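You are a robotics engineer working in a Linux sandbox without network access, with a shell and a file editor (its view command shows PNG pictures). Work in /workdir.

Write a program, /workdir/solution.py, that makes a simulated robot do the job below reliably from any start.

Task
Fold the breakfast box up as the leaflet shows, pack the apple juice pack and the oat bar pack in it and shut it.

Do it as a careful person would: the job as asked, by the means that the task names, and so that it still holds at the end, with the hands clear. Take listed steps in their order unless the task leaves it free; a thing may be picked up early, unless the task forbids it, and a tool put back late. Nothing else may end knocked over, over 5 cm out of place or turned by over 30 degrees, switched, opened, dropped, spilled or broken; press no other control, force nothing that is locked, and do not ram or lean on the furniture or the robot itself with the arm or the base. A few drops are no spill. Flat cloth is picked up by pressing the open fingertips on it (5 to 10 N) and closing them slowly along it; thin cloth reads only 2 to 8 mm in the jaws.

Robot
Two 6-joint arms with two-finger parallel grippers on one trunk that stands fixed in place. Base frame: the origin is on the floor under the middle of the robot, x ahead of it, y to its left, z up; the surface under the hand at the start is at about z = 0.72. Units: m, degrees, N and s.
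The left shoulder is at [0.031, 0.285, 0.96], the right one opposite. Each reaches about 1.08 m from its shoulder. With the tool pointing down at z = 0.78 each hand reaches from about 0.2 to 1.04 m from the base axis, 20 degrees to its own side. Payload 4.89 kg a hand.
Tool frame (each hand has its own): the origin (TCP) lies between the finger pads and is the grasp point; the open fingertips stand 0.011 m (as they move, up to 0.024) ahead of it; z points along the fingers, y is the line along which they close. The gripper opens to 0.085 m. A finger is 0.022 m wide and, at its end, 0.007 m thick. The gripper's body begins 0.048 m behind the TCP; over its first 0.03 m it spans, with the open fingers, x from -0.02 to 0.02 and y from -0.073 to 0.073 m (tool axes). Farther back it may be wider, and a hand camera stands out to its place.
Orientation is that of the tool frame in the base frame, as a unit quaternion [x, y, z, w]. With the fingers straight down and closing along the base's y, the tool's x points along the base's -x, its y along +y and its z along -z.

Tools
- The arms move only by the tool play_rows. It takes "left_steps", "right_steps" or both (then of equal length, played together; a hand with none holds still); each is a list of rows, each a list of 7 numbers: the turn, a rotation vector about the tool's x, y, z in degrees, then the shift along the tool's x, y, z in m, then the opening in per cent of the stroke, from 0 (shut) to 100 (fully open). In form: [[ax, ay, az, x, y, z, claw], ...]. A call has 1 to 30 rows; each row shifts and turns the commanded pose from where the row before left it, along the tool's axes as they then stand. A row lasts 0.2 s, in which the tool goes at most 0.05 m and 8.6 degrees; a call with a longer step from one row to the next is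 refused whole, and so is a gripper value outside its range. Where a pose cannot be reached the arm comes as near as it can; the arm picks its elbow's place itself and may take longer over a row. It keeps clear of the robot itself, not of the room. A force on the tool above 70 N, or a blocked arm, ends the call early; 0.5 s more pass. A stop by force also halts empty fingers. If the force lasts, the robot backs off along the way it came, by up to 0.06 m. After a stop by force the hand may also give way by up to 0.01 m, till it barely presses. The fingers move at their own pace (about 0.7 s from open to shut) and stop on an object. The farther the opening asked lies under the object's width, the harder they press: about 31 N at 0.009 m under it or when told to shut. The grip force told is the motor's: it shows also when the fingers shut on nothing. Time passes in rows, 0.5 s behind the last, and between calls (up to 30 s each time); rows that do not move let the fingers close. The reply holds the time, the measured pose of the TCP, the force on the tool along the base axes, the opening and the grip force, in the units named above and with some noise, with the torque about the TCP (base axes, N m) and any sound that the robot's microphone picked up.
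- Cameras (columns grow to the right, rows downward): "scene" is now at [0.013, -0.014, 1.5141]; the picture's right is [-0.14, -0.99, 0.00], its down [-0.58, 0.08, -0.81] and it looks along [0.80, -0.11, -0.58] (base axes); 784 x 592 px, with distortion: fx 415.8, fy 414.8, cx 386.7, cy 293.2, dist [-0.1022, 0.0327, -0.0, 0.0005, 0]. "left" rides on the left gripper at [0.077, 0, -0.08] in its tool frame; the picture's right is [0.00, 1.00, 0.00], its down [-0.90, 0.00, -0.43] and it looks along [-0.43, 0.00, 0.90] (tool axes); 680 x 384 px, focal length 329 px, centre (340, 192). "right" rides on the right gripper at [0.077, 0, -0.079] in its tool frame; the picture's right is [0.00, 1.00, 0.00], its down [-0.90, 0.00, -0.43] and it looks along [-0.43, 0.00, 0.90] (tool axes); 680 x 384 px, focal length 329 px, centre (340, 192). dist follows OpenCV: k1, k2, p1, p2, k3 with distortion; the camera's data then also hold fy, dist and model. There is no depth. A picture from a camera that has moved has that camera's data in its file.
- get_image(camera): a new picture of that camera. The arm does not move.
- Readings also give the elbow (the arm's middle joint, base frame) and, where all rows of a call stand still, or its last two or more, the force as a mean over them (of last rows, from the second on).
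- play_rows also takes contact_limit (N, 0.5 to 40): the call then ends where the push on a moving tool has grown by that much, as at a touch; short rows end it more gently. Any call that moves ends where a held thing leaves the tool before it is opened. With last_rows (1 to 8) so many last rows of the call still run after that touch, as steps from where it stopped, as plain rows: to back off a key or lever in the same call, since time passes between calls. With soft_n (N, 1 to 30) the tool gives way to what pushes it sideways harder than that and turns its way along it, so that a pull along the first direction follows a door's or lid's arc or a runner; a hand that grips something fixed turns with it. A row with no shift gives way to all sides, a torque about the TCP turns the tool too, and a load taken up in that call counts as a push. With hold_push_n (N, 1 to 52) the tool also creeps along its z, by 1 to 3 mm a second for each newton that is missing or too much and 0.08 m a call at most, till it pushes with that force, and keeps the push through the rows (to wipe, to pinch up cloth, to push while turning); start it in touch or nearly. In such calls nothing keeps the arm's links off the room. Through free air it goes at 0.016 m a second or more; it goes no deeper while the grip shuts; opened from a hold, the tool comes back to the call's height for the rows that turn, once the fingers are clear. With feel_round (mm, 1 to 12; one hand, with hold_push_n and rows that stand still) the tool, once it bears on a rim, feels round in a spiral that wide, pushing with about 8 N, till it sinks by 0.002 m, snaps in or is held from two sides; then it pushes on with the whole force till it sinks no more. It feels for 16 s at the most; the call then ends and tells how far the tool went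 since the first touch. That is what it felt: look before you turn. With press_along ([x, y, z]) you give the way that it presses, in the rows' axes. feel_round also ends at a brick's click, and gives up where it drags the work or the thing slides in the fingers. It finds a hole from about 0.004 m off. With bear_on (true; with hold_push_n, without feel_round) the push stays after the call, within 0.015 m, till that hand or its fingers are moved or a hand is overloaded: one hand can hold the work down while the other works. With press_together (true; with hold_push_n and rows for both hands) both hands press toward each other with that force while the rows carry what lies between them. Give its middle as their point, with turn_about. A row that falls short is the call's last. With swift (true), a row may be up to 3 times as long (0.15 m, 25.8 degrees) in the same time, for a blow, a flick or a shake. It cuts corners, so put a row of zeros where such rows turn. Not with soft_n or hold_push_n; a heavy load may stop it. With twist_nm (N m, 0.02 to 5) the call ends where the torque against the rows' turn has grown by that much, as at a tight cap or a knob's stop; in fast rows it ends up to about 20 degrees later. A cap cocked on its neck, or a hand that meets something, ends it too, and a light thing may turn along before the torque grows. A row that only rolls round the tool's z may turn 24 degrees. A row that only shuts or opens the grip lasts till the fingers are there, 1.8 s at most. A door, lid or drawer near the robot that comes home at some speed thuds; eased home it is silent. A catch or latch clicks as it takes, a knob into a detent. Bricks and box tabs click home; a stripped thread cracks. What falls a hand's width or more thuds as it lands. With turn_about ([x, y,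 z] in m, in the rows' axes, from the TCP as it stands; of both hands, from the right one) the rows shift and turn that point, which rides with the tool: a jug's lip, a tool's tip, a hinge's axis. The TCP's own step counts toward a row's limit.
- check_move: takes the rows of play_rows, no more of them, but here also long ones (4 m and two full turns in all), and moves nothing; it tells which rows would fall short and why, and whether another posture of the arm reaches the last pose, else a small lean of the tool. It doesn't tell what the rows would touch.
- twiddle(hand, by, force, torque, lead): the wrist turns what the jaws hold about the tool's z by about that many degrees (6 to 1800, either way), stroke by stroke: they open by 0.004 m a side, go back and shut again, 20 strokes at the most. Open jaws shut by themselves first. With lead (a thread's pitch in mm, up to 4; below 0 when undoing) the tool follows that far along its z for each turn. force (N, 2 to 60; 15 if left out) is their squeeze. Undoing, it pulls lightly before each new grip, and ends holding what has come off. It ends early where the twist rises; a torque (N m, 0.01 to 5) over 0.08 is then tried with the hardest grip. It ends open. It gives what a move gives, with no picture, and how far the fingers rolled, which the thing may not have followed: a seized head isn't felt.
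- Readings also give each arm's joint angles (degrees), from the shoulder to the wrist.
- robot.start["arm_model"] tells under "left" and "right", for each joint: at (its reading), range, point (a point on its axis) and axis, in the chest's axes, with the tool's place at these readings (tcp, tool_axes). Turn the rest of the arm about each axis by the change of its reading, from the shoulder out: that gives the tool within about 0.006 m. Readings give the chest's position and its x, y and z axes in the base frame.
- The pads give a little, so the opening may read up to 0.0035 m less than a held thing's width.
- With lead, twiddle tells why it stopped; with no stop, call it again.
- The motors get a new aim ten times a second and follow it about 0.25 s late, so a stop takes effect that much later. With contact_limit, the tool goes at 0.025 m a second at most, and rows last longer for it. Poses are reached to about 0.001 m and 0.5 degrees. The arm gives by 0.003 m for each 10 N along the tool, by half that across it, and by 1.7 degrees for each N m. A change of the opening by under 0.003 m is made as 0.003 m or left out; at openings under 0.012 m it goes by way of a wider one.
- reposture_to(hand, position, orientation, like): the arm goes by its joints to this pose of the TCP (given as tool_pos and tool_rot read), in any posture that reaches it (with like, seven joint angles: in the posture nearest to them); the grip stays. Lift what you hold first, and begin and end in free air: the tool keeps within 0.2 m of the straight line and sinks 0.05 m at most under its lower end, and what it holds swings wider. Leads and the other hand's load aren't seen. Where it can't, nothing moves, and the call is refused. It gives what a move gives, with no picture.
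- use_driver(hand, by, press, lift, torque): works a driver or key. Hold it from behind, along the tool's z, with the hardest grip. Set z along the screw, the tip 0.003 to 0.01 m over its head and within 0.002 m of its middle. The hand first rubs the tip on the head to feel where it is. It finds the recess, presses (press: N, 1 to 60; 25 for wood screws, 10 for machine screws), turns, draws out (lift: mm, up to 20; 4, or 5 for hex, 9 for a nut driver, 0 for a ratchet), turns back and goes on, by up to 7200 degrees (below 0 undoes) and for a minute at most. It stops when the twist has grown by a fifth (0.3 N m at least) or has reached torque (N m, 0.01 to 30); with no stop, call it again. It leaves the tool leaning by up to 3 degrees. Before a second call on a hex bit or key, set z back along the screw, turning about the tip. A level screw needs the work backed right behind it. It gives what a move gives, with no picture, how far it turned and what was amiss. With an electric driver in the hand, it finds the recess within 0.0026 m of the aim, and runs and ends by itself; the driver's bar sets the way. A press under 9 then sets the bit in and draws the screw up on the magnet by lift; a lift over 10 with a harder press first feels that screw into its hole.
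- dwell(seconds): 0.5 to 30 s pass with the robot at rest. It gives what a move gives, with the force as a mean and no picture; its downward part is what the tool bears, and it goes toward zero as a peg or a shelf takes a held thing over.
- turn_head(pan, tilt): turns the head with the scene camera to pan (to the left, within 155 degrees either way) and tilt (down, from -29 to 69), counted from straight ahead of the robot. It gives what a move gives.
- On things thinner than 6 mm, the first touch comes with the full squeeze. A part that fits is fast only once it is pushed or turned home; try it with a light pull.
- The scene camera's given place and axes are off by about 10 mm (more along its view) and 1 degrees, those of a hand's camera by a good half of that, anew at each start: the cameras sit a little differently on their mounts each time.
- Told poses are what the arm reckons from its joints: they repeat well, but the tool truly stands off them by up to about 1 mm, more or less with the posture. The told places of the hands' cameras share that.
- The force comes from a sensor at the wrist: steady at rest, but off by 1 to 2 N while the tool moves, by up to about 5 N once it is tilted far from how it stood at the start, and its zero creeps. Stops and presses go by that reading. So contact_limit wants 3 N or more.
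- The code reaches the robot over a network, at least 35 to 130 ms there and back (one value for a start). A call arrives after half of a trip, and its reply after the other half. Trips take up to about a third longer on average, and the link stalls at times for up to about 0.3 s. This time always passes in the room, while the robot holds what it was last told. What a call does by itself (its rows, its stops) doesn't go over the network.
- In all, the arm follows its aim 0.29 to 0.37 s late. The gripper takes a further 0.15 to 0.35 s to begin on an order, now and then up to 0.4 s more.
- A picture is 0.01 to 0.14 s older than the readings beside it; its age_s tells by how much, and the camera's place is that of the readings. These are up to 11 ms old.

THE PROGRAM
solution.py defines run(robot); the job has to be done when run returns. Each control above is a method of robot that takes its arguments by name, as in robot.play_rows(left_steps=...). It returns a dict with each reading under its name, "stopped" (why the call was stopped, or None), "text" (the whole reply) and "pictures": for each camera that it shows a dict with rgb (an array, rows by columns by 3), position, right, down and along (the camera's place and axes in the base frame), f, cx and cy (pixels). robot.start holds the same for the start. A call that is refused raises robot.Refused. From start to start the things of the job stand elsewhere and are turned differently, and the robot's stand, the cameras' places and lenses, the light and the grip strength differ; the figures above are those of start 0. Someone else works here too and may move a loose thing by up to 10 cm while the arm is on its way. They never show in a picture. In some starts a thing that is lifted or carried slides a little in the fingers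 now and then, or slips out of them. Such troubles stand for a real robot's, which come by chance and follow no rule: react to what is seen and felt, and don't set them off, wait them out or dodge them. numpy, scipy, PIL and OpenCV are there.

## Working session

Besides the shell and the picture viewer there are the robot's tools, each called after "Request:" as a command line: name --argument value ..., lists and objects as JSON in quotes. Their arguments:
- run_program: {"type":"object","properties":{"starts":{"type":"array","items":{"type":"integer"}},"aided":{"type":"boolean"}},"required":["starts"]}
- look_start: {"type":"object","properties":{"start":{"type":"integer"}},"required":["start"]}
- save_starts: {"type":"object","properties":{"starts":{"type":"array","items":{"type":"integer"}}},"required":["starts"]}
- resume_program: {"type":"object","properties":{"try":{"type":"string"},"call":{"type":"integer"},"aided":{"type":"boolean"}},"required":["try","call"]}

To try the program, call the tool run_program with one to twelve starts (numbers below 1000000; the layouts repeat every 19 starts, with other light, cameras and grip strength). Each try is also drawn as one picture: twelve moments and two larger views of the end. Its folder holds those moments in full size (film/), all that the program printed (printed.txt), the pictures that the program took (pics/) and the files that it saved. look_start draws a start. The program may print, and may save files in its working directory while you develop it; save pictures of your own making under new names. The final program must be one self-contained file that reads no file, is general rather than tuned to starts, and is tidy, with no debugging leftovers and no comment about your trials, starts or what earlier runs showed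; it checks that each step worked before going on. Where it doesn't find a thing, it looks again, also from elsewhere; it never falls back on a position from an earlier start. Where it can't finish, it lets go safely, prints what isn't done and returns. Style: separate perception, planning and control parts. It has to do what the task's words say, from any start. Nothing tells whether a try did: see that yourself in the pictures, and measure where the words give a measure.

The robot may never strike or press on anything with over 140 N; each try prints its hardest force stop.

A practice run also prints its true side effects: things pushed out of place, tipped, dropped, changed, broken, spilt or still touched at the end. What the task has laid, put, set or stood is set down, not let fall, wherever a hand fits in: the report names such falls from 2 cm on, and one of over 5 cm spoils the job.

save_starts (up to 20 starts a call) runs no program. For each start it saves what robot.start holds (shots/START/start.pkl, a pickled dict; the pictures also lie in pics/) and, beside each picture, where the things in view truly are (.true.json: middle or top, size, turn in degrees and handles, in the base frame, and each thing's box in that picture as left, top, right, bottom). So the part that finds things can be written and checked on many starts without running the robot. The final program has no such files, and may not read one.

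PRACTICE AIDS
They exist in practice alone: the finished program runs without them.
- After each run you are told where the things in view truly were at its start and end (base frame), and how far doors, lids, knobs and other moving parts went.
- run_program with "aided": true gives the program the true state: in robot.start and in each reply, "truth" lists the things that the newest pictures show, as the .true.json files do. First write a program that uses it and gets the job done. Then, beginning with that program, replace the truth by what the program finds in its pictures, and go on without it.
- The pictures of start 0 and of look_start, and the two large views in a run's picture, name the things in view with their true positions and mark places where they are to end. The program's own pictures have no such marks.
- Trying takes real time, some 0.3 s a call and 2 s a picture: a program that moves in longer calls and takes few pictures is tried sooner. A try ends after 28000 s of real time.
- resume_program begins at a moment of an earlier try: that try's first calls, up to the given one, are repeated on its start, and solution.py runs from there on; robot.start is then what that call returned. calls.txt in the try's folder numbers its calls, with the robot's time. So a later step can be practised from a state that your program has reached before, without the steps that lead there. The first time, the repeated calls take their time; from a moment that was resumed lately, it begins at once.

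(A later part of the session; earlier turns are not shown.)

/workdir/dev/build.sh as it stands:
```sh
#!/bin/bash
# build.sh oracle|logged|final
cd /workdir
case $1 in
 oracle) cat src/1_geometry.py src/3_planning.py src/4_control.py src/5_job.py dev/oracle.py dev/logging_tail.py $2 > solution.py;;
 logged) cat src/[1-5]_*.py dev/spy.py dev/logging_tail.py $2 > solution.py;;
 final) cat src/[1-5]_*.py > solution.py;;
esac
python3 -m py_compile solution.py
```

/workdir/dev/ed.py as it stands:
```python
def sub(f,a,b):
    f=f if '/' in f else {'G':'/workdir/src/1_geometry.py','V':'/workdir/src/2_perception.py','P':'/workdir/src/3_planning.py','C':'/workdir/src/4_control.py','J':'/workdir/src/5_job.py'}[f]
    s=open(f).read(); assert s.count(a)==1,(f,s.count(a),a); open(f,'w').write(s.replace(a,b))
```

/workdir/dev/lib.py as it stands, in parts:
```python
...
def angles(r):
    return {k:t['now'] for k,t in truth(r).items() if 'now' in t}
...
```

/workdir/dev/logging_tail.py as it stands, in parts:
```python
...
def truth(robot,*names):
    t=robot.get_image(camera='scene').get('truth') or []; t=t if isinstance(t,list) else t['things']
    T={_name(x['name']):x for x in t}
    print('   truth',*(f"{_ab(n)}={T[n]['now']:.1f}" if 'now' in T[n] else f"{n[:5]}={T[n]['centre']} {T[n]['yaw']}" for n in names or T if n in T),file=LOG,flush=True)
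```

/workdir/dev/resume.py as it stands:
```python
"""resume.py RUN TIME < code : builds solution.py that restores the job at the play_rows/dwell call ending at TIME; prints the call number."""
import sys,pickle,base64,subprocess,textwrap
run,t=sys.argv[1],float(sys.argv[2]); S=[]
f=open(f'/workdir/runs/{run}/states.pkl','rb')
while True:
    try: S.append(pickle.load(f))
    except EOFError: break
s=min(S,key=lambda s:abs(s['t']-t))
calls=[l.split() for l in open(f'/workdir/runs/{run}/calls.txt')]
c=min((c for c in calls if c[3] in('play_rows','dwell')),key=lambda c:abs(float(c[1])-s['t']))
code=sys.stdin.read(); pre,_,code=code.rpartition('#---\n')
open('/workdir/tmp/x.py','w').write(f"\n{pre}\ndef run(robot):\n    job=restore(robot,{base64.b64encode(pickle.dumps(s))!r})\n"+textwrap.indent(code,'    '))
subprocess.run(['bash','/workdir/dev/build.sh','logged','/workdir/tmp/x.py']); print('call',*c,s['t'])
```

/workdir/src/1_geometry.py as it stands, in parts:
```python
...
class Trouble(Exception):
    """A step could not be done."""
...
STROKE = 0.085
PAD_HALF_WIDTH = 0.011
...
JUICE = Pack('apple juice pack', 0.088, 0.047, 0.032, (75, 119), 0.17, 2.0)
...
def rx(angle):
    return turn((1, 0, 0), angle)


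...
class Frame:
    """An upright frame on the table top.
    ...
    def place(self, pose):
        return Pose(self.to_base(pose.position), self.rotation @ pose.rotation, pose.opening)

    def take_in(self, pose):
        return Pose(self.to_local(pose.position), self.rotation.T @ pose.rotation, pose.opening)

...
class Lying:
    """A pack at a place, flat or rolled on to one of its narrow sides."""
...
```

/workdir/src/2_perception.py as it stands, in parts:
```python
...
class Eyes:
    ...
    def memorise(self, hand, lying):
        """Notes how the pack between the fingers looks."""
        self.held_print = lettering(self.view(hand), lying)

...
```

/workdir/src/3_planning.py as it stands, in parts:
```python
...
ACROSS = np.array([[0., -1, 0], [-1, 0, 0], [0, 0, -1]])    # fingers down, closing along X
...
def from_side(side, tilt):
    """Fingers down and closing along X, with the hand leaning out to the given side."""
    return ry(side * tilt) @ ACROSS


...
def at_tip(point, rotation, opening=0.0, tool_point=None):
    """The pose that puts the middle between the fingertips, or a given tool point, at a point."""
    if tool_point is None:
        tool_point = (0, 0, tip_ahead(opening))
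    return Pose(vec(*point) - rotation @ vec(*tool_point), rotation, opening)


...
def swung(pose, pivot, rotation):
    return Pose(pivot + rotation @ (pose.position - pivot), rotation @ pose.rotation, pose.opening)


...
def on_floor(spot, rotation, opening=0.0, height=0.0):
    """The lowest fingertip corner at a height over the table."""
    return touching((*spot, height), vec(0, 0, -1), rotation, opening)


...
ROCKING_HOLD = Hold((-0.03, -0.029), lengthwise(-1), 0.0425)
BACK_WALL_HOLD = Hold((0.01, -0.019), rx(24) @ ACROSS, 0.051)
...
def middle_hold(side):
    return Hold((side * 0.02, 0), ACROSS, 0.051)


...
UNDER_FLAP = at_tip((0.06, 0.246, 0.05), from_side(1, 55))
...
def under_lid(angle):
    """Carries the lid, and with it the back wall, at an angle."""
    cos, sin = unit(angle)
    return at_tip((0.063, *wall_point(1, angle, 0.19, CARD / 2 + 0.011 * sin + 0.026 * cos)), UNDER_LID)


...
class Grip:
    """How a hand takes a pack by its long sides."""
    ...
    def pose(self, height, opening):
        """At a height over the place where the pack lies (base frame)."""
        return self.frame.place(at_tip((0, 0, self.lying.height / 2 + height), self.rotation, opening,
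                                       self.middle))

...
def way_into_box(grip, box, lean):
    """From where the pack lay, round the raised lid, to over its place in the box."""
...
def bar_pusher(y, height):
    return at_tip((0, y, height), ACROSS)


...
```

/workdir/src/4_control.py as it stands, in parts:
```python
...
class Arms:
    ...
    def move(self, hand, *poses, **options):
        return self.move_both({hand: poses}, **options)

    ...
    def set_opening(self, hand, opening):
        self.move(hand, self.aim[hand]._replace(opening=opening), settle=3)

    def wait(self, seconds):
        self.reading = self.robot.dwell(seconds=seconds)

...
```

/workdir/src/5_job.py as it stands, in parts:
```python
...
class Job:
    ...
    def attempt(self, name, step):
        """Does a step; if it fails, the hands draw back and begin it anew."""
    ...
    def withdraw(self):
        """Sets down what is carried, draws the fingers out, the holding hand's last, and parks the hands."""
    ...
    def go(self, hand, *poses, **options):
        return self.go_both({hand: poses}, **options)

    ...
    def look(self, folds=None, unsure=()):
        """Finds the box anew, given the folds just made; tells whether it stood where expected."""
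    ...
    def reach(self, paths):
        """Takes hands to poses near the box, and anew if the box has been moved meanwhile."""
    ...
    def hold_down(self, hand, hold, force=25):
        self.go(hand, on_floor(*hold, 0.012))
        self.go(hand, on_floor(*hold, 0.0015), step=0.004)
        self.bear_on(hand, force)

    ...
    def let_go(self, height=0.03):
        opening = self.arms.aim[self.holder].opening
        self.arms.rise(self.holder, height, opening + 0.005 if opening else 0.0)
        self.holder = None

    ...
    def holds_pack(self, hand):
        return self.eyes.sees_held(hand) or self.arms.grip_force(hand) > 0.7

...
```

```bash
cd /workdir; awk '$1+0>490 && $1+0<590' runs/075_start315/log.txt | cut -c1-230; echo; grep -n "held thing" runs/075_start314/log.txt | cut -c1-200 | tail -5
```

```text
   490.3 straddle:1780<pick_up:1758 l n=16 e=[-0.1 -0.6 -0.9] F=[-0.1, 0.3, 0.3] w=73.3 g=0.1  
   491.9 straddle:1780<pick_up:1758 l n=3 e=[ 0.1  0.  -0.1] F=[0.3, 0.2, 0.5] w=73.3 g=0.0  
492 #59 find_pack pick_up app ['left'] 0.7593 0.2632 236.4 roll 0 err -0.7 -0.8 -1.6
   493.1 straddle:1780<pick_up:1758 l n=1 e=[-0.2  0.3  0.3] F=[0.6, 0.1, 0.7] w=73.3 g=0.0  
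493 #60 find_pack pick_up app ['left'] 0.7585 0.2617 236.4 roll 0 err -1.5 -2.3 -1.6
   495.5 straddle:1780<pick_up:1758 l n=7 e=[0.7 0.2 0.4] F=[0.6, 0.0, 0.4] w=73.3 g=0.0  
496 #61 find_pack pick_up app ['left'] 0.7600 0.2634 237.6 roll 0 err 0.0 -0.6 -0.4
   497.7 squeeze:1793<pick_up:1759 l n=4 e=[-0.1  0.2 -0.3] F=[0.7, 0.0, 0.2] w=53.2 g=0.1  
   499.4 squeeze:1794<pick_up:1759 l n=4 e=[0.1 0.  0. ] F=[0.4, 0.2, 0.1] w=49.0 g=0.0  
   500.9 squeeze:1793<pick_up:1759 l n=4 e=[0. 0. 0.] F=[0.5, 0.1, 0.1] w=52.1 g=0.0  
   502.4 squeeze:1794<pick_up:1759 l n=4 e=[-0.1  0.  -0.1] F=[0.5, 0.0, 0.3] w=47.9 g=0.1  
   503.9 squeeze:1793<pick_up:1759 l n=4 e=[0.1 0.  0.1] F=[0.5, 0.1, 0.2] w=52.1 g=0.1  
   505.8 squeeze:1794<pick_up:1759 l n=4 e=[0. 0. 0.] F=[0.6, 0.1, 0.3] w=47.9 g=0.1  
   507.3 squeeze:1793<pick_up:1759 l n=4 e=[0. 0. 0.] F=[0.3, 0.1, 0.1] w=51.3 g=0.2  
   508.8 squeeze:1794<pick_up:1759 l n=4 e=[-0.1  0.   0. ] F=[0.4, 0.1, 0.1] w=47.5 g=0.3  
   510.2 squeeze:1793<pick_up:1759 l n=4 e=[0. 0. 0.] F=[0.4, -0.1, 0.3] w=50.5 g=0.0  
   511.7 squeeze:1794<pick_up:1759 l n=4 e=[0. 0. 0.] F=[0.3, -0.1, 0.5] w=47.1 g=2.8  
   513.2 squeeze:1793<pick_up:1759 l n=4 e=[0. 0. 0.] F=[0.5, -0.1, 0.1] w=50.2 g=0.1  
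   514.7 squeeze:1794<pick_up:1759 l n=4 e=[0.  0.  0.1] F=[0.2, -0.1, 0.4] w=47.1 g=3.2  
515 #62 memorise put_in_box None
   518.1 pick_up:1762<put_in_box:1834 l n=2 e=[-0.5 -0.4  0.2] F=[0.8, 0.3, -1.3] w=47.1 g=3.1  
   519.2 pick_up:1763<put_in_box:1834 l n=2 e=[ 0.3 -0.2 -0.5] F=[0.6, 0.1, -1.6] w=47.1 g=2.9  
519 #63 sees_held pick_up True
519 #64 locate put_in_box 0.5526 -0.0016 -90.9 err -0.4 -0.6 0.1 l=-34/-33
   521.5 reach:1512<put_in_box:1837 l n=14 e=[ 90.9 253.  -24.5] F=[0.5, 0.0, 0.3] w=46.0 g=0.1  stopped in row 5 (left hand): the held thing left the tool; the commanded pose is now the measured one
   525.1 reach:1512<put_in_box:1837 l n=10 e=[0.5 1.1 0.3] F=[0.7, 0.3, 0.2] w=46.0 g=0.0  
525 #65 locate reach 0.5520 -0.0019 -90.7 err -1.0 -0.9 0.3 l=-33/-33
525 #66 sees_held still_carries False
525 #67 find_pack put_in_box None
   533.0 park:1520<find_in_box:1847 l n=17 e=[-0.2 -1.4  0.9] F=[0.8, 0.0, 0.1] w=85.1 g=0.0 r n=17 e=[0.3 0.4 0.4] F=[-0.4, 0.2, -0.6] w=85.1 g=0.1  
533 #68 find_pack find_in_box app ['scene'] 0.7339 0.2562 238.8 roll 0 err -3.1 -0.8 0.8
   534.2 relax:1358<withdraw:1485 l n=1 e=[0. 0. 0.] F=[0.6, 0.0, 0.2] w=85.1 g=0.1  
   535.7 withdraw:1486<attempt:1459 l n=4 e=[0.  0.  0.1] F=[0.7, -0.1, 0.3] w=85.1 g=0.1  
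   537.6 withdraw:1487<attempt:1459 l n=6 e=[ 0.1  0.2 -0.3] F=[0.5, 0.4, 0.0] w=85.1 g=0.0  
   538.5 relax:1358<withdraw:1485 r n=1 e=[0. 0. 0.] F=[-0.6, 0.0, -0.8] w=85.1 g=0.0  
   540.0 withdraw:1486<attempt:1459 r n=4 e=[0. 0. 0.] F=[-0.6, 0.2, -0.8] w=85.1 g=0.0  
   541.9 withdraw:1487<attempt:1459 r n=6 e=[ 0.4  0.1 -0.2] F=[-0.3, -0.2, -1.1] w=85.1 g=0.1  
   543.8 park:1520<withdraw:1488 l n=5 e=[ 0.1 -0.6 -0.4] F=[0.5, 0.3, 0.3] w=85.1 g=0.1 r n=5 e=[-0.2 -0.3 -0.1] F=[-0.5, 0.0, 0.0] w=85.1 g=0.0  
544 #69 find_pack pack_juice app ['scene'] 0.7341 0.2563 238.8 roll 0 err -2.9 -0.7 0.8
   548.0 straddle:1780<pick_up:1758 l n=16 e=[ 0.3 -0.5  0.9] F=[0.6, -0.1, 0.6] w=73.3 g=0.1  
548 #70 find_pack pick_up app ['left'] 0.7360 0.2552 235.2 roll 0 err -1.0 -1.8 -2.8
   549.7 straddle:1780<pick_up:1758 l n=3 e=[-0.1 -0.2  0. ] F=[0.9, 0.2, 1.1] w=73.3 g=0.0  
550 #71 find_pack pick_up app ['left'] 0.7363 0.2560 235.2 roll 0 err -0.7 -1.0 -2.8
   551.0 straddle:1780<pick_up:1758 l n=2 e=[ 0.4 -0.3 -0.6] F=[0.7, 0.0, 0.7] w=73.3 g=0.0  
551 #72 find_pack pick_up app ['left'] 0.7361 0.2551 236.4 roll 0 err -0.9 -1.9 -1.6
   553.2 straddle:1780<pick_up:1758 l n=6 e=[-0.2 -0.1 -0.1] F=[0.5, 0.3, 0.6] w=73.3 g=0.1  
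553 #73 find_pack pick_up app ['left'] 0.7362 0.2551 236.4 roll 0 err -0.8 -1.9 -1.6
   555.4 squeeze:1793<pick_up:1759 l n=4 e=[-0.1  0.1  0. ] F=[0.8, 0.4, 0.7] w=53.2 g=0.0  
   557.1 squeeze:1794<pick_up:1759 l n=4 e=[0.  0.  0.1] F=[0.5, 0.5, 0.6] w=49.0 g=0.0  
   558.6 squeeze:1793<pick_up:1759 l n=4 e=[0. 0. 0.] F=[0.6, 0.3, 0.5] w=52.1 g=0.0  
   560.1 squeeze:1794<pick_up:1759 l n=4 e=[ 0.   0.  -0.1] F=[0.6, 0.3, 0.6] w=47.9 g=0.1  
   561.6 squeeze:1793<pick_up:1759 l n=4 e=[0.  0.  0.1] F=[0.4, 0.2, 0.7] w=52.1 g=0.0  
   563.5 squeeze:1794<pick_up:1759 l n=4 e=[0. 0. 0.] F=[0.6, 0.2, 0.7] w=47.9 g=0.1  
   565.0 squeeze:1793<pick_up:1759 l n=4 e=[0. 0. 0.] F=[0.6, 0.2, 0.6] w=51.3 g=0.1  
   566.5 squeeze:1794<pick_up:1759 l n=4 e=[ 0.   0.  -0.1] F=[0.6, 0.3, 0.6] w=47.1 g=0.5  
   568.0 squeeze:1793<pick_up:1759 l n=4 e=[0.  0.  0.1] F=[0.6, 0.2, 0.6] w=51.3 g=0.0  
   569.9 squeeze:1794<pick_up:1759 l n=4 e=[0. 0. 0.] F=[0.6, 0.2, 0.8] w=47.1 g=2.6  
   571.3 squeeze:1793<pick_up:1759 l n=4 e=[ 0.  -0.1  0. ] F=[0.9, 0.4, 0.7] w=50.2 g=0.1  
   572.8 squeeze:1794<pick_up:1759 l n=4 e=[0.  0.1 0.1] F=[0.7, 0.5, 0.8] w=46.7 g=3.2  
573 #74 memorise put_in_box None
   576.2 pick_up:1762<put_in_box:1834 l n=2 e=[-0.1 -0.2  0. ] F=[0.9, 0.6, -1.1] w=46.7 g=2.6  
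   577.5 pick_up:1763<put_in_box:1834 l n=2 e=[-0.1  0.5  0.2] F=[0.8, 0.4, -1.1] w=46.7 g=3.5  
578 #75 sees_held pick_up True
578 #76 locate put_in_box 0.5526 -0.0017 -90.9 err -0.4 -0.7 0.1 l=-33/-33
   582.5 reach:1512<put_in_box:1837 l n=14 e=[-0.8  2.1  1.3] F=[0.6, 0.2, -1.0] w=46.7 g=3.2  
582 #77 locate reach 0.5523 -0.0016 -90.8 err -0.7 -0.6 0.2 l=-34/-33
582 #78 sees_held still_carries True
   585.0 put_in_box:1839<pack_juice:1868 l n=1 e=[ 0.1 -1.  -0.4] F=[0.4, 0.2, -1.2] w=46.7 g=3.5  
   586.1 set_down:1804<put_in_box:1840 l n=2 e=[-0.1  0.3  0.2] F=[0.5, 0.7, -0.7] w=46.7 g=3.0  
   588.0 lower:1810<set_down:1805 l n=6 e=[ 0.1 -0.1  0.4] F=[0.7, 0.4, -0.7] w=46.7 g=3.3  
   589.9 lower:1812<set_down:1805 l n=4 e=[0. 0. 0.] F=[0.7, 0.5, 0.2] w=51.7 g=0.0  

35:   54.5 squeeze:1794<pick_up:1759 r n=4 e=[0.  0.  0.3] F=[0.1, -0.4, 0.5] w=37.6 g=2.3  stopped in row 4 (right hand): the held thing left the tool; the commanded pose is now the measured one
88:   156.4 let_go:1539<shove:1572 l n=1 e=[  0.1   0.4 -25.2] F=[-1.1, 0.8, 0.4] w=72.4 g=1.8  stopped in row 1 (left hand): the held thing left the tool; the commanded pose is now the measured one
223:   444.2 fold_side_wall:1701<attempt:1456 r n=24 e=[-1.1  1.5  4.3] F=[-1.0, 0.8, 1.2] w=38.4 g=0.7  stopped in row 23 (right hand): the held thing left the tool; the commanded pose is now the mea
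320:   600.6 pick_up:1762<put_in_box:1834 l n=2 e=[-0.8 -0.6 -0.4] F=[0.3, 0.2, -0.6] w=55.6 g=0.1  stopped in row 2 (left hand): the held thing left the tool; the commanded pose is now the measured o
```

```bash
cd /workdir; mkdir -p build/src_075; cp src/*.py build/src_075/; cd dev; python3 - <<'E'
from ed import sub
sub('J',"""        self.hold_down('left', ROCKING_HOLD, 12)
        self.rock(22, 12)
        self.go('right', UNDER_FLAP)
        self.rock(-22, 25)
        self.go('right', *(under_lid(angle) for angle in (25, 38, 50, 65, 80)), step=0.03)
        self.arms.wait(3)
        self.go('right', *(under_lid(angle) for angle in (65, 50, 35)))
        self.look({'back wall': 38, 'lid': 3}, ['back wall'])
        if self.box.angles['back wall'] < 15:
            raise Trouble('no finger gets under the lid')

    def rock(self, angle, force):
        start = self.edge.take_in(self.arms.aim['left'])
        poses = [self.edge.place(swung(start, np.zeros(3), rx(angle * step / 6))) for step in range(1, 7)]
        self.arms.move('left', *poses, hold_push_n=force, bear_on=True)
""","""        self.hold_down('left', ROCKING_HOLD, ROCKING_FORCE)
        self.rock(22)
        self.go('right', UNDER_FLAP)
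        self.rock(-12)
        self.change_hold(middle_hold(-1))
        self.go('right', *(under_lid(angle) for angle in (25, 38, 50, 65, 80)), step=0.03)
        self.arms.wait(3)
        self.go('right', *(under_lid(angle) for angle in (65, 50, 35)))
        if not self.look({'back wall': 38, 'lid': 3}, ['back wall']) or self.box.angles['back wall'] < 15:
            raise Trouble('the lid has not come up as it should')

    def rock(self, angle):
        start = self.edge.take_in(self.arms.aim['left'])
        poses = [self.edge.place(swung(start, np.zeros(3), rx(angle * step / 6))) for step in range(1, 7)]
        self.arms.move('left', *poses, hold_push_n=ROCKING_FORCE, bear_on=True)
""")
sub('J',"""            self.let_go()
            self.go('left', on_floor(*BACK_WALL_HOLD, 0.025))
            self.hold_down('left', BACK_WALL_HOLD)
            self.look()
""","""            self.change_hold(BACK_WALL_HOLD)
            self.look()
""")
sub('J',"""    def slide(self, holds, goal):""","""    def change_hold(self, hold):
        hand = self.holder
        self.let_go()
        self.go(hand, on_floor(*hold, 0.03))
        self.hold_down(hand, hold)

    def slide(self, holds, goal):""")
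sub('J',"""EAR_LEAN = -38          # the ears drag on the table while their wall is raised
""","""EAR_LEAN = -38          # the ears drag on the table while their wall is raised
ROCKING_FORCE = 12
""")
sub('P',"""WAY_TO_FLAP = [at_tip((0.13, 0.1, 0.12), ACROSS), at_tip((0.12, 0.262, 0.055), from_side(1, 55))]""",
"""WAY_TO_FLAP = [at_tip((0.18, 0.08, 0.13), from_side(1, 15)), at_tip((0.17, 0.25, 0.12), from_side(1, 55)),
               at_tip((0.12, 0.262, 0.055), from_side(1, 55))]""")
sub('J',"BEFORE_BAR + PAD_HALF_WIDTH:","BEFORE_BAR + PAD_HALF_WIDTH / 2:")
sub('J',"self.go('right', bar_pusher(-0.01, 0.11))","self.go('right', INTO_BOX_VIEW)")
sub('P',"""BEFORE_BAR = -0.035  ""","""INTO_BOX_VIEW = at_tip((0, -0.02, 0.11), ACROSS, STROKE)
BEFORE_BAR = -0.035  """)
sub('P',"JUICE.width / 2 + 0.002:","JUICE.width / 2 - 0.002:")
E
python3 resume.py 075_start314 94.2 <<'E'
job.look()
job.get_under_lid=(lambda f:(lambda:(f(),truth(robot,'back wall','lid','breakfast box'))))(job.get_under_lid)
job.attempt('back',job.fold_back_wall)
truth(robot,'back wall','lid','breakfast box')
job.withdraw()
job.attempt('back again',job.fold_back_wall)
job.attempt('front',job.fold_front_wall)
truth(robot,'back wall','front wall','lid','breakfast box')
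E
```

```text
call 79 94.2 s play_rows 94.2
```

Request:
resume_program --try "075_start314" --call 79 --aided true

```text
start 314: the program ran to its end; ended at 281 s after 122 calls; force stops 0; side effects: togo is still touched; picture: runs/076_start314/film.png
truly, at the start (base frame, m): breakfast box middle [0.715, 0.031, 0.721], turned -89.0 degrees; apple juice pack middle [0.733, 0.367, 0.736], turned -44.0 degrees; breakfast box inside top [0.719, 0.031, 0.723], turned -89.0 degrees; oat bar pack middle [0.674, -0.266, 0.729], turned 162.0 degrees; breakfast box left inner wall middle [0.713, 0.234, 0.721], turned to 0.0 degrees (shut 90.0, open 0.0); breakfast box left front ear middle [0.622, 0.146, 0.721], turned to -0.0 degrees (shut 90.0, open 0.0); breakfast box left wall top middle [0.713, 0.196, 0.721], turned to 0.0 degrees (shut 90.0, open 0.0); hopper lid middle [0.635, 0.5, 0.733], turned -80.0 degrees; breakfast box left outer wall middle [0.714, 0.159, 0.721], turned to -0.0 degrees (shut 90.0, open 0.0); green hopper middle [0.74, 0.515, 0.767], turned -83.0 degrees; breakfast box right front ear middle [0.625, -0.087, 0.721], turned to -0.0 degrees (shut 90.0, open 0.0); breakfast box left back ear middle [0.806, 0.148, 0.721], turned to 0.0 degrees (shut 90.0, open 0.0); breakfast box front wall middle [0.622, 0.029, 0.721], turned to 0.0 degrees (shut 90.0, open 0.0); breakfast box right wall top middle [0.717, -0.135, 0.721], turned to 0.0 degrees (shut 90.0, open 0.0); breakfast box right inner wall middle [0.718, -0.173, 0.721], turned to 0.0 degrees (shut 90.0, open 0.0); breakfast box right outer wall middle [0.717, -0.097, 0.721], turned to -0.0 degrees (shut 90.0, open 0.0)
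truly, at the end (base frame, m): breakfast box middle [0.591, 0.001, 0.721], turned -88.0 degrees; apple juice pack middle [0.733, 0.367, 0.736], turned -44.0 degrees; breakfast box inside top [0.595, 0.001, 0.723], turned -88.0 degrees; oat bar pack middle [0.802, -0.278, 0.729], turned 162.0 degrees; breakfast box back wall middle [0.654, 0.003, 0.756], turned to 83.9 degrees (shut 90.0, open 0.0); breakfast box left back ear middle [0.667, 0.114, 0.753], turned to -39.7 degrees (shut 90.0, open 0.0); breakfast box front wall middle [0.534, -0.001, 0.756], turned to 93.1 degrees (shut 90.0, open 0.0); breakfast box left outer wall middle [0.587, 0.129, 0.721], turned to 0.0 degrees (shut 90.0, open 0.0); breakfast box lid middle [0.705, 0.005, 0.823], turned to -48.9 degrees (shut 90.0, open 0.0); breakfast box left front ear middle [0.515, 0.11, 0.755], turned to -36.8 degrees (shut 90.0, open 0.0); breakfast box left lid wing middle [0.701, 0.112, 0.823], turned to 0.0 degrees (shut 90.0, open 0.0); breakfast box left wall top middle [0.586, 0.167, 0.722], turned to 0.1 degrees (shut 90.0, open 0.0); breakfast box right back ear middle [0.673, -0.108, 0.753], turned to -36.2 degrees (shut 90.0, open 0.0); breakfast box right outer wall middle [0.596, -0.127, 0.721], turned to -0.0 degrees (shut 90.0, open 0.0); breakfast box right inner wall middle [0.598, -0.202, 0.722], turned to -0.0 degrees (shut 90.0, open 0.0); breakfast box left inner wall middle [0.585, 0.204, 0.722], turned to -0.0 degrees (shut 90.0, open 0.0)
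truly, parts that move: breakfast box left inner wall turns from 90 (shut) to 0 (open) degrees: 0 at the start, 0 to 0 on the way, -0 at the end; breakfast box left front ear turns from 90 (shut) to 0 (open) degrees: -0 at the start, -68 to -0 on the way, -36.8 at the end; breakfast box left wall top turns from 90 (shut) to 0 (open) degrees: 0 at the start, 0 to 0.1 on the way, 0.1 at the end; breakfast box left outer wall turns from 90 (shut) to 0 (open) degrees: -0 at the start, -0 to -0 on the way, 0 at the end; breakfast box right front ear turns from 90 (shut) to 0 (open) degrees: -0 at the start, -68 to -0 on the way, -68 at the end; breakfast box left back ear turns from 90 (shut) to 0 (open) degrees: 0 at the start, -71.9 to 0 on the way, -39.7 at the end; breakfast box front wall turns from 90 (shut) to 0 (open) degrees: 0 at the start, 0 to 158.1 on the way, 93.1 at the end; breakfast box right wall top turns from 90 (shut) to 0 (open) degrees: 0 at the start, 0 to 0.1 on the way, 0 at the end
```

```bash
cd /workdir; cat runs/076_start314/printed.txt; cut -c1-200 runs/076_start314/log.txt | head -64
```

```text
94 #0 locate run 0.5866 -0.0002 -89.6 err -0.4 -0.2 0.4 
   98.4 get_under_lid:1648<<lambda>:2029 l n=13 e=[0.5 0.  0.1] F=[0.2, 0.7, 0.1] w=43.2 g=0.1 r n=13 e=[-0.3 -0.3 -1.4] F=[2.1, -2.0, 0.8] w=0.0 g=16.7  
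98 #1 locate get_under_lid 0.5866 -0.0000 -89.5 err -0.4 -0.0 0.5 
   100.1 hold_down:1528<get_under_lid:1651 l n=1 e=[ 0.3 -0.3  0.4] F=[0.0, 0.8, 0.8] w=43.2 g=0.0  
   101.5 hold_down:1529<get_under_lid:1651 l n=3 e=[-0.3 -0.3  1.3] F=[0.0, 1.1, 4.6] w=43.2 g=0.3  
   103.9 bear_on:1534<hold_down:1530 l n=4 e=[ 1.1 -0.1 -1. ] F=[-0.7, 1.3, 10.8] w=44.0 g=1.9  
   106.8 rock:1665<get_under_lid:1652 l n=6 e=[-2.1  0.1 -1.9] F=[-5.8, 1.9, 11.8] w=44.4 g=3.5  
   107.9 get_under_lid:1653<<lambda>:2029 r n=2 e=[ 0.1 -0.4  0.5] F=[1.9, -1.8, 0.6] w=0.0 g=16.9  
   110.0 rock:1665<get_under_lid:1654 l n=6 e=[ 1.9 -0.2  1.4] F=[-2.3, 1.6, 12.4] w=43.6 g=2.2  
   111.7 let_go:1542<change_hold:1547 l n=1 e=[-0.6  0.1 -4.4] F=[-0.3, 0.6, 0.0] w=47.6 g=0.1  
   114.9 change_hold:1548<get_under_lid:1655 l n=12 e=[-0.  -0.2 -0.5] F=[-0.3, 0.8, 0.1] w=51.6 g=0.1  
   116.0 hold_down:1528<change_hold:1549 l n=1 e=[0.4 0.7 0.6] F=[-0.3, 0.0, 2.6] w=51.6 g=0.3  
   118.0 hold_down:1529<change_hold:1549 l n=3 e=[1.4 0.  2.6] F=[0.8, 1.3, 7.8] w=51.2 g=1.2  
   119.6 bear_on:1534<hold_down:1530 l n=4 e=[ 1.7 -0.8  0.5] F=[-0.4, 2.1, 22.3] w=54.0 g=5.7  
   122.4 get_under_lid:1656<<lambda>:2029 r n=10 e=[-0.4 -0.3 -0.5] F=[3.4, -1.6, 0.1] w=0.0 g=17.8  
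   128.1 get_under_lid:1658<<lambda>:2029 r n=6 e=[ 0.3 -0.  -0. ] F=[1.8, -1.8, 0.7] w=0.0 g=17.0  
128 #2 locate get_under_lid 0.5847 0.0008 -88.3 err -0.3 -0.2 -0.3 bw=32/33 l=2/1
   truth bw=33.1 l=0.6 break=[0.585, 0.001, 0.721] -88.0
   130.7 let_go:1542<change_hold:1547 l n=1 e=[ -1.    0.7 -11.3] F=[0.4, 0.4, -0.4] w=56.0 g=0.0  
   132.0 change_hold:1548<fold_back_wall:1640 l n=3 e=[-0.3 -0.1  0.6] F=[-0.3, 0.6, 0.6] w=50.8 g=0.0  
   133.0 hold_down:1528<change_hold:1549 l n=1 e=[ 0.6 -0.  -0.6] F=[-0.7, 0.9, 1.2] w=50.8 g=0.0  
   134.4 hold_down:1529<change_hold:1549 l n=3 e=[-0.4 -0.5  1.2] F=[-1.3, 0.2, 3.5] w=50.8 g=0.1  
   136.7 bear_on:1534<hold_down:1530 l n=4 e=[ 0.5  0.2 -1.2] F=[-1.7, 1.6, 25.4] w=54.0 g=6.5  
137 #3 locate fold_back_wall 0.5848 0.0004 -88.4 err -0.2 -0.6 -0.4 bw=32/33 l=2/1
   143.8 fold_back_wall:1642<attempt:1459 r n=28 e=[4.5 0.  5.3] F=[13.6, -2.9, 12.4] w=0.0 g=17.0  
   145.1 overfold:1670<fold_back_wall:1643 r n=3 e=[5.4 0.2 7.7] F=[14.5, -3.1, 17.7] w=0.0 g=16.5  
   146.5 overfold:1670<fold_back_wall:1643 r n=3 e=[ 6.  -0.3  9.7] F=[11.6, -3.5, 24.9] w=0.0 g=16.8  
   147.9 overfold:1670<fold_back_wall:1643 r n=3 e=[ 6.2  0.1 11.9] F=[11.8, -3.5, 29.3] w=0.0 g=16.6  
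   149.3 overfold:1670<fold_back_wall:1643 r n=3 e=[ 5.1  0.1 11.6] F=[8.7, -3.9, 31.8] w=0.0 g=16.8  
   159.6 fold_back_wall:1644<attempt:1459 r n=19 e=[-1.2  0.7 -0.2] F=[1.2, -1.0, 0.1] w=0.0 g=16.8  
160 #4 locate folding 0.5818 0.0003 -88.6 err -1.2 -0.7 0.4 bw=88/89 l=-31/-32 lbe=-41/-40 rbe=-38/-36
   truth bw=88.8 l=-32.0 break=[0.583, 0.001, 0.721] -89.0
   161.5 relax:1360<withdraw:1488 r n=1 e=[-0.3  0.1  0.2] F=[1.5, -0.9, 0.2] w=0.0 g=17.1  
   163.5 withdraw:1489<run:2032 r n=4 e=[-0.4 -0.1  0.2] F=[1.6, -0.9, 0.1] w=12.0 g=0.2  
   165.5 withdraw:1490<run:2032 r n=6 e=[ 0.5  0.2 -0.3] F=[1.1, -0.5, -0.3] w=12.0 g=0.0  
   166.5 relax:1360<withdraw:1488 l n=1 e=[-0.1  0.1  0.1] F=[-3.6, 1.8, 23.2] w=54.0 g=7.0  
   168.9 withdraw:1489<run:2032 l n=4 e=[-0.5  0.3  1.3] F=[-0.9, 0.3, 0.7] w=66.4 g=0.0  
   170.9 withdraw:1490<run:2032 l n=6 e=[ -0.2   0.1 -12.1] F=[-0.5, 0.3, 0.6] w=66.4 g=0.0  
   174.9 park:1523<withdraw:1491 l n=16 e=[ 0.1 -0.9  2.2] F=[0.3, 0.0, 0.5] w=85.2 g=0.1 r n=16 e=[0.5 0.4 0.3] F=[0.3, 0.2, -0.2] w=85.2 g=0.0  
   177.5 drag_blank:1572<fold_back_wall:1636 l n=9 e=[-0.2  0.5 -1. ] F=[-0.3, 0.4, 0.3] w=0.0 g=14.8 r n=9 e=[ 0.4 -0.1  0.1] F=[-0.6, -0.6, -0.1] w=0.0 g=16.8  
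178 #5 locate drag_blank 0.5823 0.0004 -88.7 err -0.7 -0.6 0.3 bw=89/89 l=-37 lbe=-42/-40 rbe=-37/-36
   179.2 slide:1553<drag_blank:1574 l n=1 e=[1.1 0.4 0.3] F=[0.1, 0.2, 0.5] w=0.0 g=15.3 r n=1 e=[-0.4  0.1 -0.1] F=[0.0, -0.3, -0.2] w=0.0 g=16.7  
   180.8 slide:1554<drag_blank:1574 l n=4 e=[-0.9 -0.5  2.6] F=[-1.4, 1.2, 4.9] w=0.0 g=11.0 r n=4 e=[-0.4 -0.4  2.9] F=[-1.5, -0.9, 7.7] w=0.0 g=11.3  
   182.0 slide:1556<drag_blank:1574 l n=2 e=[-1.3 -0.3  2.2] F=[-5.0, 1.7, 12.8] w=0.0 g=10.9 r n=2 e=[0.  0.4 3. ] F=[-1.9, 0.9, 7.4] w=0.0 g=10.9  
   183.2 slide:1558<drag_blank:1574 l n=2 e=[-0.2  0.  -2.7] F=[0.0, 0.8, -0.4] w=0.0 g=15.1 r n=2 e=[-0.5  0.   0.1] F=[-0.1, -0.4, -0.4] w=0.0 g=17.3  
183 #6 locate slide 0.5859 0.0005 -89.9 err -1.1 -0.5 0.1 bw=89/88 l=-37 lbe=-43/-40 rbe=-37/-36
   187.3 get_under_lid:1648<<lambda>:2029 l n=13 e=[ 0.4 -0.1 -0.2] F=[-0.4, 1.2, 0.3] w=43.2 g=0.0 r n=13 e=[-0.   0.1 -0.3] F=[1.9, -1.6, 0.1] w=0.0 g=17.1  
187 #7 locate get_under_lid 0.5856 0.0006 -89.8 err -1.4 -0.4 0.2 bw=88/88 l=-35/-32 lbe=-41/-40 rbe=-38/-36
   189.0 hold_down:1528<get_under_lid:1651 l n=1 e=[ 0.  -0.6  0.2] F=[-0.3, 0.8, 0.5] w=43.2 g=0.0  
   190.4 hold_down:1529<get_under_lid:1651 l n=3 e=[0.1 0.5 1.5] F=[-0.1, 0.4, 4.9] w=43.2 g=0.3  
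   192.6 bear_on:1534<hold_down:1530 l n=4 e=[ 0.2 -0.1 -0.2] F=[-2.4, 2.2, 12.5] w=43.6 g=2.9  
   195.3 rock:1665<get_under_lid:1652 l n=6 e=[-1.3 -0.1 -1.7] F=[-6.9, 1.2, 12.2] w=43.6 g=1.9  
   196.5 get_under_lid:1653<<lambda>:2029 r n=2 e=[-0.1  0.2 -0.1] F=[1.9, -2.3, 0.4] w=0.0 g=16.5  
   198.4 rock:1665<get_under_lid:1654 l n=6 e=[0.3 0.  0.4] F=[-3.5, 1.4, 11.1] w=43.2 g=1.7  
   200.1 let_go:1542<change_hold:1547 l n=1 e=[ 0.4  0.2 -4.2] F=[-0.1, 0.5, 0.2] w=47.2 g=0.0  
   203.3 change_hold:1548<get_under_lid:1655 l n=12 e=[0.3 0.  0. ] F=[-0.1, 0.5, 0.3] w=51.2 g=0.1  
   204.2 hold_down:1528<change_hold:1549 l n=1 e=[ 0.4 -0.2  0.5] F=[-0.1, 0.5, 0.4] w=51.2 g=0.0  
   205.6 hold_down:1529<change_hold:1549 l n=3 e=[-0.  -0.3  1.1] F=[-0.9, 0.8, 3.1] w=51.2 g=0.7  
   207.9 bear_on:1534<hold_down:1530 l n=4 e=[ 0.  -0.4 -1. ] F=[-7.0, 1.5, 25.4] w=54.4 g=6.9  
   210.5 get_under_lid:1656<<lambda>:2029 r n=9 e=[-0.8 -0.3 -0.4] F=[2.6, -1.5, -0.1] w=0.0 g=17.4  
   216.1 get_under_lid:1658<<lambda>:2029 r n=6 e=[-0.7  0.9  0.5] F=[1.8, -1.8, 0.8] w=0.0 g=16.7  
216 #8 locate get_under_lid 0.5864 0.0007 -89.9 err -1.6 -0.3 0.1 bw=79/89 l=-12/-30 lbe=-39/-39 rbe=-36/-36
   truth bw=89.2 l=-30.2 break=[0.588, 0.001, 0.721] -90.0
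   218.9 let_go:1542<change_hold:1547 l n=1 e=[ -0.7   1.1 -10.8] F=[-0.3, 0.7, 0.1] w=56.0 g=0.0  
```

```bash
cd /workdir; cut -c1-200 runs/076_start314/log.txt | tail -22; cd dev; python3 resume.py 075_start315 513.2 <<'E'
lying = Lying(JUICE, Frame(0.7600,0.2634,237.6))
grip = Grip('left', lying)
for under in (0.0015,0.002):
    grip.shut = 0.047-under
    job.arms.set_opening('left', grip.shut+0.004)
    job.arms.set_opening('left', grip.shut)
job.eyes.memorise('left', grip.lying)
job.arms.move('left', grip.pose(0.015, grip.shut), step=0.01)
job.arms.move('left', grip.pose(0.04, grip.shut), step=0.02)
job.holds_pack('left'); job.look()
job.reach({'left': way_into_box(grip, job.box, -7)})
print(job.holds_pack('left'))
E
```

```text
   232.2 fold_back_wall:1642<attempt:1459 r n=28 e=[ 4.4 -1.7  2.9] F=[9.9, -5.4, 5.7] w=0.0 g=16.9  
   233.6 overfold:1670<fold_back_wall:1643 r n=3 e=[ 5.4 -1.6  4.6] F=[9.7, -8.5, 9.9] w=0.0 g=16.7  
   235.0 overfold:1670<fold_back_wall:1643 r n=3 e=[ 5.7 -1.7  5.7] F=[10.4, -8.2, 11.7] w=0.0 g=17.2  
   236.4 overfold:1670<fold_back_wall:1643 r n=3 e=[ 6.6 -1.4  8.6] F=[10.8, -8.3, 19.7] w=0.0 g=16.7  
   237.6 overfold:1670<fold_back_wall:1643 r n=2 e=[ 7.2 -1.4 11.1] F=[10.5, -8.4, 26.7] w=0.0 g=17.2  
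   238.7 overfold:1670<fold_back_wall:1643 r n=2 e=[ 7.7 -1.4 13.3] F=[9.1, -8.6, 33.0] w=0.0 g=16.6  
   239.9 overfold:1670<fold_back_wall:1643 r n=2 e=[ 7.9 -1.5 15.6] F=[9.9, -8.5, 37.7] w=0.0 g=17.0  
   250.1 fold_back_wall:1644<attempt:1459 r n=19 e=[-0.1 -0.2 -0.2] F=[1.7, -0.9, 0.1] w=0.0 g=16.8  
250 #10 locate folding 0.5874 0.0010 -89.1 err -0.6 -1.0 -0.1 bw=85/86 l=-48/-49 lbe=-41/-40 rbe=-39/-36
   252.8 let_go:1542<shove:1581 l n=1 e=[ -0.2   0.  -11. ] F=[-0.5, 0.5, 0.6] w=56.4 g=0.0  
   254.7 hold_at:1596<fold_front_wall:1678 l n=4 e=[-0.2  1.  -0.8] F=[-0.1, 0.1, 0.6] w=0.0 g=16.7  
   255.7 hold_down:1528<hold_at:1597 l n=1 e=[ 0.1 -0.2  0.7] F=[0.0, 0.2, 0.7] w=0.0 g=16.8  
   257.1 hold_down:1529<hold_at:1597 l n=3 e=[ 0.7 -0.  -0.1] F=[-0.2, -0.1, 1.6] w=0.0 g=16.4  
   258.6 bear_on:1534<hold_down:1530 l n=4 e=[ 0.1  0.2 -1.8] F=[-6.0, 1.7, 25.6] w=0.0 g=16.5  
259 #11 locate hold_at 0.5873 0.0010 -89.1 err -0.7 -1.0 -0.1 bw=85/86 l=-48/-49 lbe=-40/-40 rbe=-39/-36
   266.0 fold_front_wall:1681<attempt:1459 r n=29 e=[-2.8  0.4  3.4] F=[-7.5, -0.9, 6.4] w=0.0 g=11.1  
   267.4 overfold:1670<fold_front_wall:1682 r n=3 e=[-3.   0.6  5.1] F=[-9.1, -1.5, 12.5] w=0.0 g=11.5  
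   268.8 overfold:1670<fold_front_wall:1682 r n=3 e=[-3.7  0.5  7.2] F=[-11.1, -2.4, 17.8] w=0.0 g=11.1  
   269.9 overfold:1670<fold_front_wall:1682 r n=2 e=[-3.   0.5  6.6] F=[-8.3, -1.4, 14.6] w=0.0 g=11.7  
   279.6 fold_front_wall:1683<attempt:1459 r n=16 e=[ 0.2 -0.2  0.1] F=[1.1, -0.7, -0.1] w=0.0 g=17.5  
280 #12 locate folding 0.5907 0.0004 -88.1 err -0.3 -0.6 -0.1 fw=92/93 bw=83/84 l=-48/-49 lfe=-35/-37 lbe=-40/-40 rfe=-38 rbe=-39/-36
   truth bw=83.9 fw=93.1 l=-48.9 break=[0.591, 0.001, 0.721] -88.0
call 366 513.2 s play_rows 513.2
```

Request:
resume_program --try "075_start315" --call 366 --aided true

```text
start 315: the program ran to its end; ended at 530 s after 17 calls; force stops 0; side effects: togo juice is still touched; picture: runs/077_start315/film.png
truly, at the start (base frame, m): breakfast box middle [0.64, -0.018, 0.721], turned -122.0 degrees; apple juice pack middle [0.656, 0.258, 0.736], turned 59.0 degrees; breakfast box inside top [0.643, -0.02, 0.723], turned -122.0 degrees; oat bar pack middle [0.642, -0.334, 0.729], turned -102.0 degrees; green hopper middle [0.64, 0.365, 0.767], turned -83.0 degrees; breakfast box left front ear middle [0.624, 0.13, 0.721], turned to -0.0 degrees (shut 90.0, open 0.0); breakfast box left wall top middle [0.728, 0.122, 0.721], turned to 0.0 degrees (shut 90.0, open 0.0); breakfast box left inner wall middle [0.748, 0.154, 0.721], turned to 0.0 degrees (shut 90.0, open 0.0); breakfast box left outer wall middle [0.708, 0.09, 0.721], turned to -0.0 degrees (shut 90.0, open 0.0); hopper lid middle [0.535, 0.35, 0.733], turned -80.0 degrees; breakfast box front wall middle [0.561, 0.032, 0.721], turned to 0.0 degrees (shut 90.0, open 0.0); breakfast box right inner wall middle [0.532, -0.19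, 0.721], turned to 0.0 degrees (shut 90.0, open 0.0); breakfast box left back ear middle [0.78, 0.031, 0.721], turned to 0.0 degrees (shut 90.0, open 0.0); breakfast box right back ear middle [0.656, -0.165, 0.721], turned to 0.0 degrees (shut 90.0, open 0.0); breakfast box right wall top middle [0.551, -0.158, 0.721], turned to 0.0 degrees (shut 90.0, open 0.0); breakfast box right lid wing middle [0.739, -0.208, 0.721], turned to 0.0 degrees (shut 90.0, open 0.0)
truly, at the end (base frame, m): breakfast box middle [0.553, -0.001, 0.721], turned -91.0 degrees; apple juice pack middle [0.538, 0.001, 0.832], turned 90.0 degrees; breakfast box inside top [0.557, -0.001, 0.723], turned -91.0 degrees; oat bar pack middle [0.592, 0.0, 0.732], turned -91.0 degrees; breakfast box lid middle [0.644, -0.002, 0.839], turned to -32.8 degrees (shut 90.0, open 0.0); breakfast box front wall middle [0.495, 0.0, 0.756], turned to 90.4 degrees (shut 90.0, open 0.0); breakfast box right wall top middle [0.552, -0.091, 0.79], turned to 92.7 degrees (shut 90.0, open 0.0); breakfast box left wall top middle [0.555, 0.089, 0.79], turned to 93.7 degrees (shut 90.0, open 0.0); breakfast box back wall middle [0.613, -0.002, 0.756], turned to 89.8 degrees (shut 90.0, open 0.0); breakfast box right inner wall middle [0.552, -0.087, 0.756], turned to 86.7 degrees (shut 90.0, open 0.0); breakfast box left inner wall middle [0.555, 0.086, 0.756], turned to 85.7 degrees (shut 90.0, open 0.0); breakfast box right outer wall middle [0.552, -0.094, 0.756], turned to 89.6 degrees (shut 90.0, open 0.0); breakfast box left outer wall middle [0.555, 0.093, 0.756], turned to 89.6 degrees (shut 90.0, open 0.0); breakfast box right lid wing middle [0.642, -0.11, 0.839], turned to 0.0 degrees (shut 90.0, open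 0.0); breakfast box left lid wing middle [0.646, 0.105, 0.839], turned to 0.0 degrees (shut 90.0, open 0.0); breakfast box tuck flap middle [0.692, -0.003, 0.913], turned to 0.4 degrees (shut 90.0, open 0.0)
truly, parts that move: breakfast box left front ear turns from 90 (shut) to 0 (open) degrees: -0 at the start, -70.9 to 153.6 on the way, 89.5 at the end; breakfast box left wall top turns from 90 (shut) to 0 (open) degrees: 0 at the start, 0 to 99.2 on the way, 93.7 at the end; breakfast box left inner wall turns from 90 (shut) to 0 (open) degrees: 0 at the start, 0 to 109.8 on the way, 85.7 at the end; breakfast box left outer wall turns from 90 (shut) to 0 (open) degrees: -0 at the start, -0 to 90.3 on the way, 89.6 at the end; breakfast box front wall turns from 90 (shut) to 0 (open) degrees: 0 at the start, 0 to 159 on the way, 90.4 at the end; breakfast box right inner wall turns from 90 (shut) to 0 (open) degrees: 0 at the start, 0 to 109.6 on the way, 86.7 at the end; breakfast box left back ear turns from 90 (shut) to 0 (open) degrees: 0 at the start, -70 to 149.4 on the way, 89.5 at the end; breakfast box right back ear turns from 90 (shut) to 0 (open) degrees: 0 at the start, -63.8 to 146.3 on the way, 89.5 at the end
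True
```

```bash
cd /workdir; cut -c1-200 runs/077_start315/log.txt; grep -h "squeeze:.*pick_up" runs/07[25]_*/log.txt | awk '{print $(NF-1),$NF}' | grep -v 'g=0\.[0-3]' | grep 'w=4[5-8]' | sort | uniq -c | sort -k2 | awk '{printf "%s %s; ", $2,$3}'; echo; for d in runs/07[25]_*; do echo $d $(grep -h "pick_up:1763\|pick_up:17[0-9][0-9]<put" $d/log.txt | grep 'n=2' | awk '{print $(NF-1),$NF}' | tr '\n' ' ' | cut -c1-200); done
```

```text
   514.7 run:2032<<module>:74 l n=4 e=[-0.2 -0.1  0.3] F=[0.2, -0.1, 0.2] w=50.2 g=0.0  
   517.5 run:2033<<module>:74 l n=4 e=[-0.1  0.   0.5] F=[0.5, 0.1, 0.4] w=53.2 g=1.3  stopped in row 4 (left hand): the held thing left the tool; the commanded pose is now the measured one
   518.3 run:2033<<module>:74 l n=1 e=[-0.1  0.   0.5] F=[0.3, 0.1, 0.2] w=46.4 g=3.0  
   519.8 run:2032<<module>:74 l n=4 e=[ 0.   0.  -0.5] F=[0.5, 0.1, 0.3] w=49.0 g=0.1  
   521.5 run:2033<<module>:74 l n=4 e=[0. 0. 0.] F=[0.5, 0.2, 0.7] w=46.4 g=2.9  
522 #0 memorise <module> None
   522.8 run:2035<<module>:74 l n=2 e=[ 0.   0.3 -0.5] F=[0.6, -0.1, -1.3] w=46.4 g=3.2  
   523.9 run:2036<<module>:74 l n=2 e=[ 0.2 -0.3  0.5] F=[0.9, 0.2, -1.8] w=46.4 g=3.0  
524 #1 sees_held run True
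524 #2 locate run 0.5526 -0.0016 -90.9 err -0.4 -0.6 0.1 l=-34/-33
   529.0 reach:1515<run:2038 l n=14 e=[ 0.5  0.2 -1. ] F=[0.6, 0.0, -1.5] w=46.4 g=3.3  
529 #3 locate reach 0.5523 -0.0017 -90.7 err -0.7 -0.7 0.3 l=-34/-33
529 #4 sees_held run True
w=46.1 g=3.0; w=46.4 g=2.0; w=46.7 g=1.7; w=46.7 g=2.3; w=46.7 g=2.6; w=46.7 g=2.9; w=46.7 g=3.2; w=46.8 g=0.9; w=46.8 g=1.8; w=46.8 g=1.9; w=46.8 g=2.6; w=46.8 g=2.8; w=46.8 g=3.1; w=46.8 g=3.2; w=46.8 g=4.0; w=46.9 g=1.0; w=46.9 g=1.9; w=46.9 g=4.2; w=47.1 g=0.5; w=47.1 g=2.0; w=47.1 g=2.6; w=47.1 g=2.8; w=47.1 g=3.2; w=47.2 g=0.5; w=47.2 g=0.7; w=47.2 g=1.6; w=47.2 g=2.2; w=47.2 g=2.3; w=47.2 g=3.5; w=47.3 g=0.4; w=47.3 g=1.4; w=47.3 g=1.6; w=47.3 g=1.9; w=47.3 g=3.1; w=47.4 g=1.0; w=47.4 g=1.3; w=47.4 g=1.4; w=47.4 g=2.1; w=47.4 g=2.2; w=47.4 g=2.4; w=47.4 g=2.8; w=47.5 g=1.7; w=47.5 g=1.9; w=47.5 g=2.4; w=47.6 g=0.6; w=47.6 g=1.1; w=47.6 g=1.2; w=47.6 g=1.6; w=47.6 g=2.2; w=47.6 g=2.3; w=47.6 g=3.0; w=47.6 g=4.4; w=48.0 g=0.4; w=48.0 g=1.1; w=48.0 g=1.2; w=48.0 g=1.9; w=48.0 g=2.0; w=48.0 g=2.8; w=48.3 g=0.5; w=48.3 g=0.6; w=48.3 g=1.1; w=48.3 g=1.4; w=48.3 g=2.0; w=48.4 g=0.4; w=48.4 g=0.5; w=48.4 g=0.6; 
runs/072_start304 w=46.7 g=2.6 w=46.7 g=2.4 w=37.8 g=1.6 w=37.8 g=1.2 w=47.4 g=3.1 w=47.4 g=2.6
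runs/072_start305 w=37.6 g=1.5 w=37.6 g=1.4 w=37.6 g=1.5 w=37.6 g=1.6 w=46.8 g=2.1 w=46.8 g=2.8
runs/072_start306 w=37.4 g=1.7 w=37.4 g=1.9 w=46.8 g=3.0 w=46.8 g=2.7
runs/072_start307 w=37.8 g=0.5 w=37.8 g=0.7 w=37.8 g=1.1 w=37.8 g=0.9 w=46.7 g=2.8 w=46.7 g=2.6
runs/072_start308 w=37.7 g=1.4 w=37.7 g=1.5 w=46.8 g=2.6 w=46.8 g=2.4 w=37.7 g=1.3 w=37.7 g=0.8 w=46.8 g=4.3 w=46.8 g=4.3
runs/072_start309 w=37.4 g=1.7 w=37.4 g=1.5 w=46.1 g=2.6 w=46.1 g=2.7
runs/075_start310 w=37.6 g=2.3 w=37.6 g=1.8 w=46.8 g=2.8 w=46.8 g=3.0
runs/075_start311 w=37.5 g=1.3 w=37.5 g=1.8 w=47.5 g=3.1 w=47.5 g=2.3
runs/075_start312 w=37.4 g=1.5 w=37.4 g=1.7 w=46.9 g=2.5 w=46.9 g=2.3
runs/075_start313 w=47.2 g=3.7 w=47.2 g=3.3 w=37.7 g=1.9 w=37.7 g=1.9 w=46.8 g=2.9 w=46.8 g=3.1
runs/075_start314 w=37.6 g=1.7 w=37.6 g=1.9 w=37.6 g=1.2 w=37.6 g=1.7 measured one w=45.6 g=0.1 w=46.8 g=2.3 w=46.8 g=1.7
runs/075_start315 w=46.7 g=2.9 w=46.7 g=3.1 w=37.6 g=1.8 w=37.6 g=2.0 w=47.1 g=3.1 w=47.1 g=2.9 w=46.7 g=2.6 w=46.7 g=3.5
runs/075_start316 w=46.7 g=1.4 w=46.7 g=1.7 w=37.8 g=1.8 w=37.8 g=1.5 w=46.7 g=1.4 w=46.7 g=1.5
runs/075_start324 w=37.6 g=1.8 w=37.6 g=1.9 w=37.6 g=1.4 w=37.6 g=1.9 w=46.9 g=4.1 w=46.9 g=3.6
```

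```bash
cd /workdir; bash dev/build.sh logged; cd dev; timeout 550 python3 dry.py "[0,5,10,13,17]" 2>&1 | tail -12 | cut -c1-250
```

```text
The box is folded, packed and shut.
   t 531
layout 10
   aside oat bar pack [0.674, -0.266, 0.729] -> 0.673 -0.337
The box is folded, packed and shut.
   t 567
layout 13
The box is folded, packed and shut.
   t 532
layout 17
The box is folded, packed and shut.
   t 530
```

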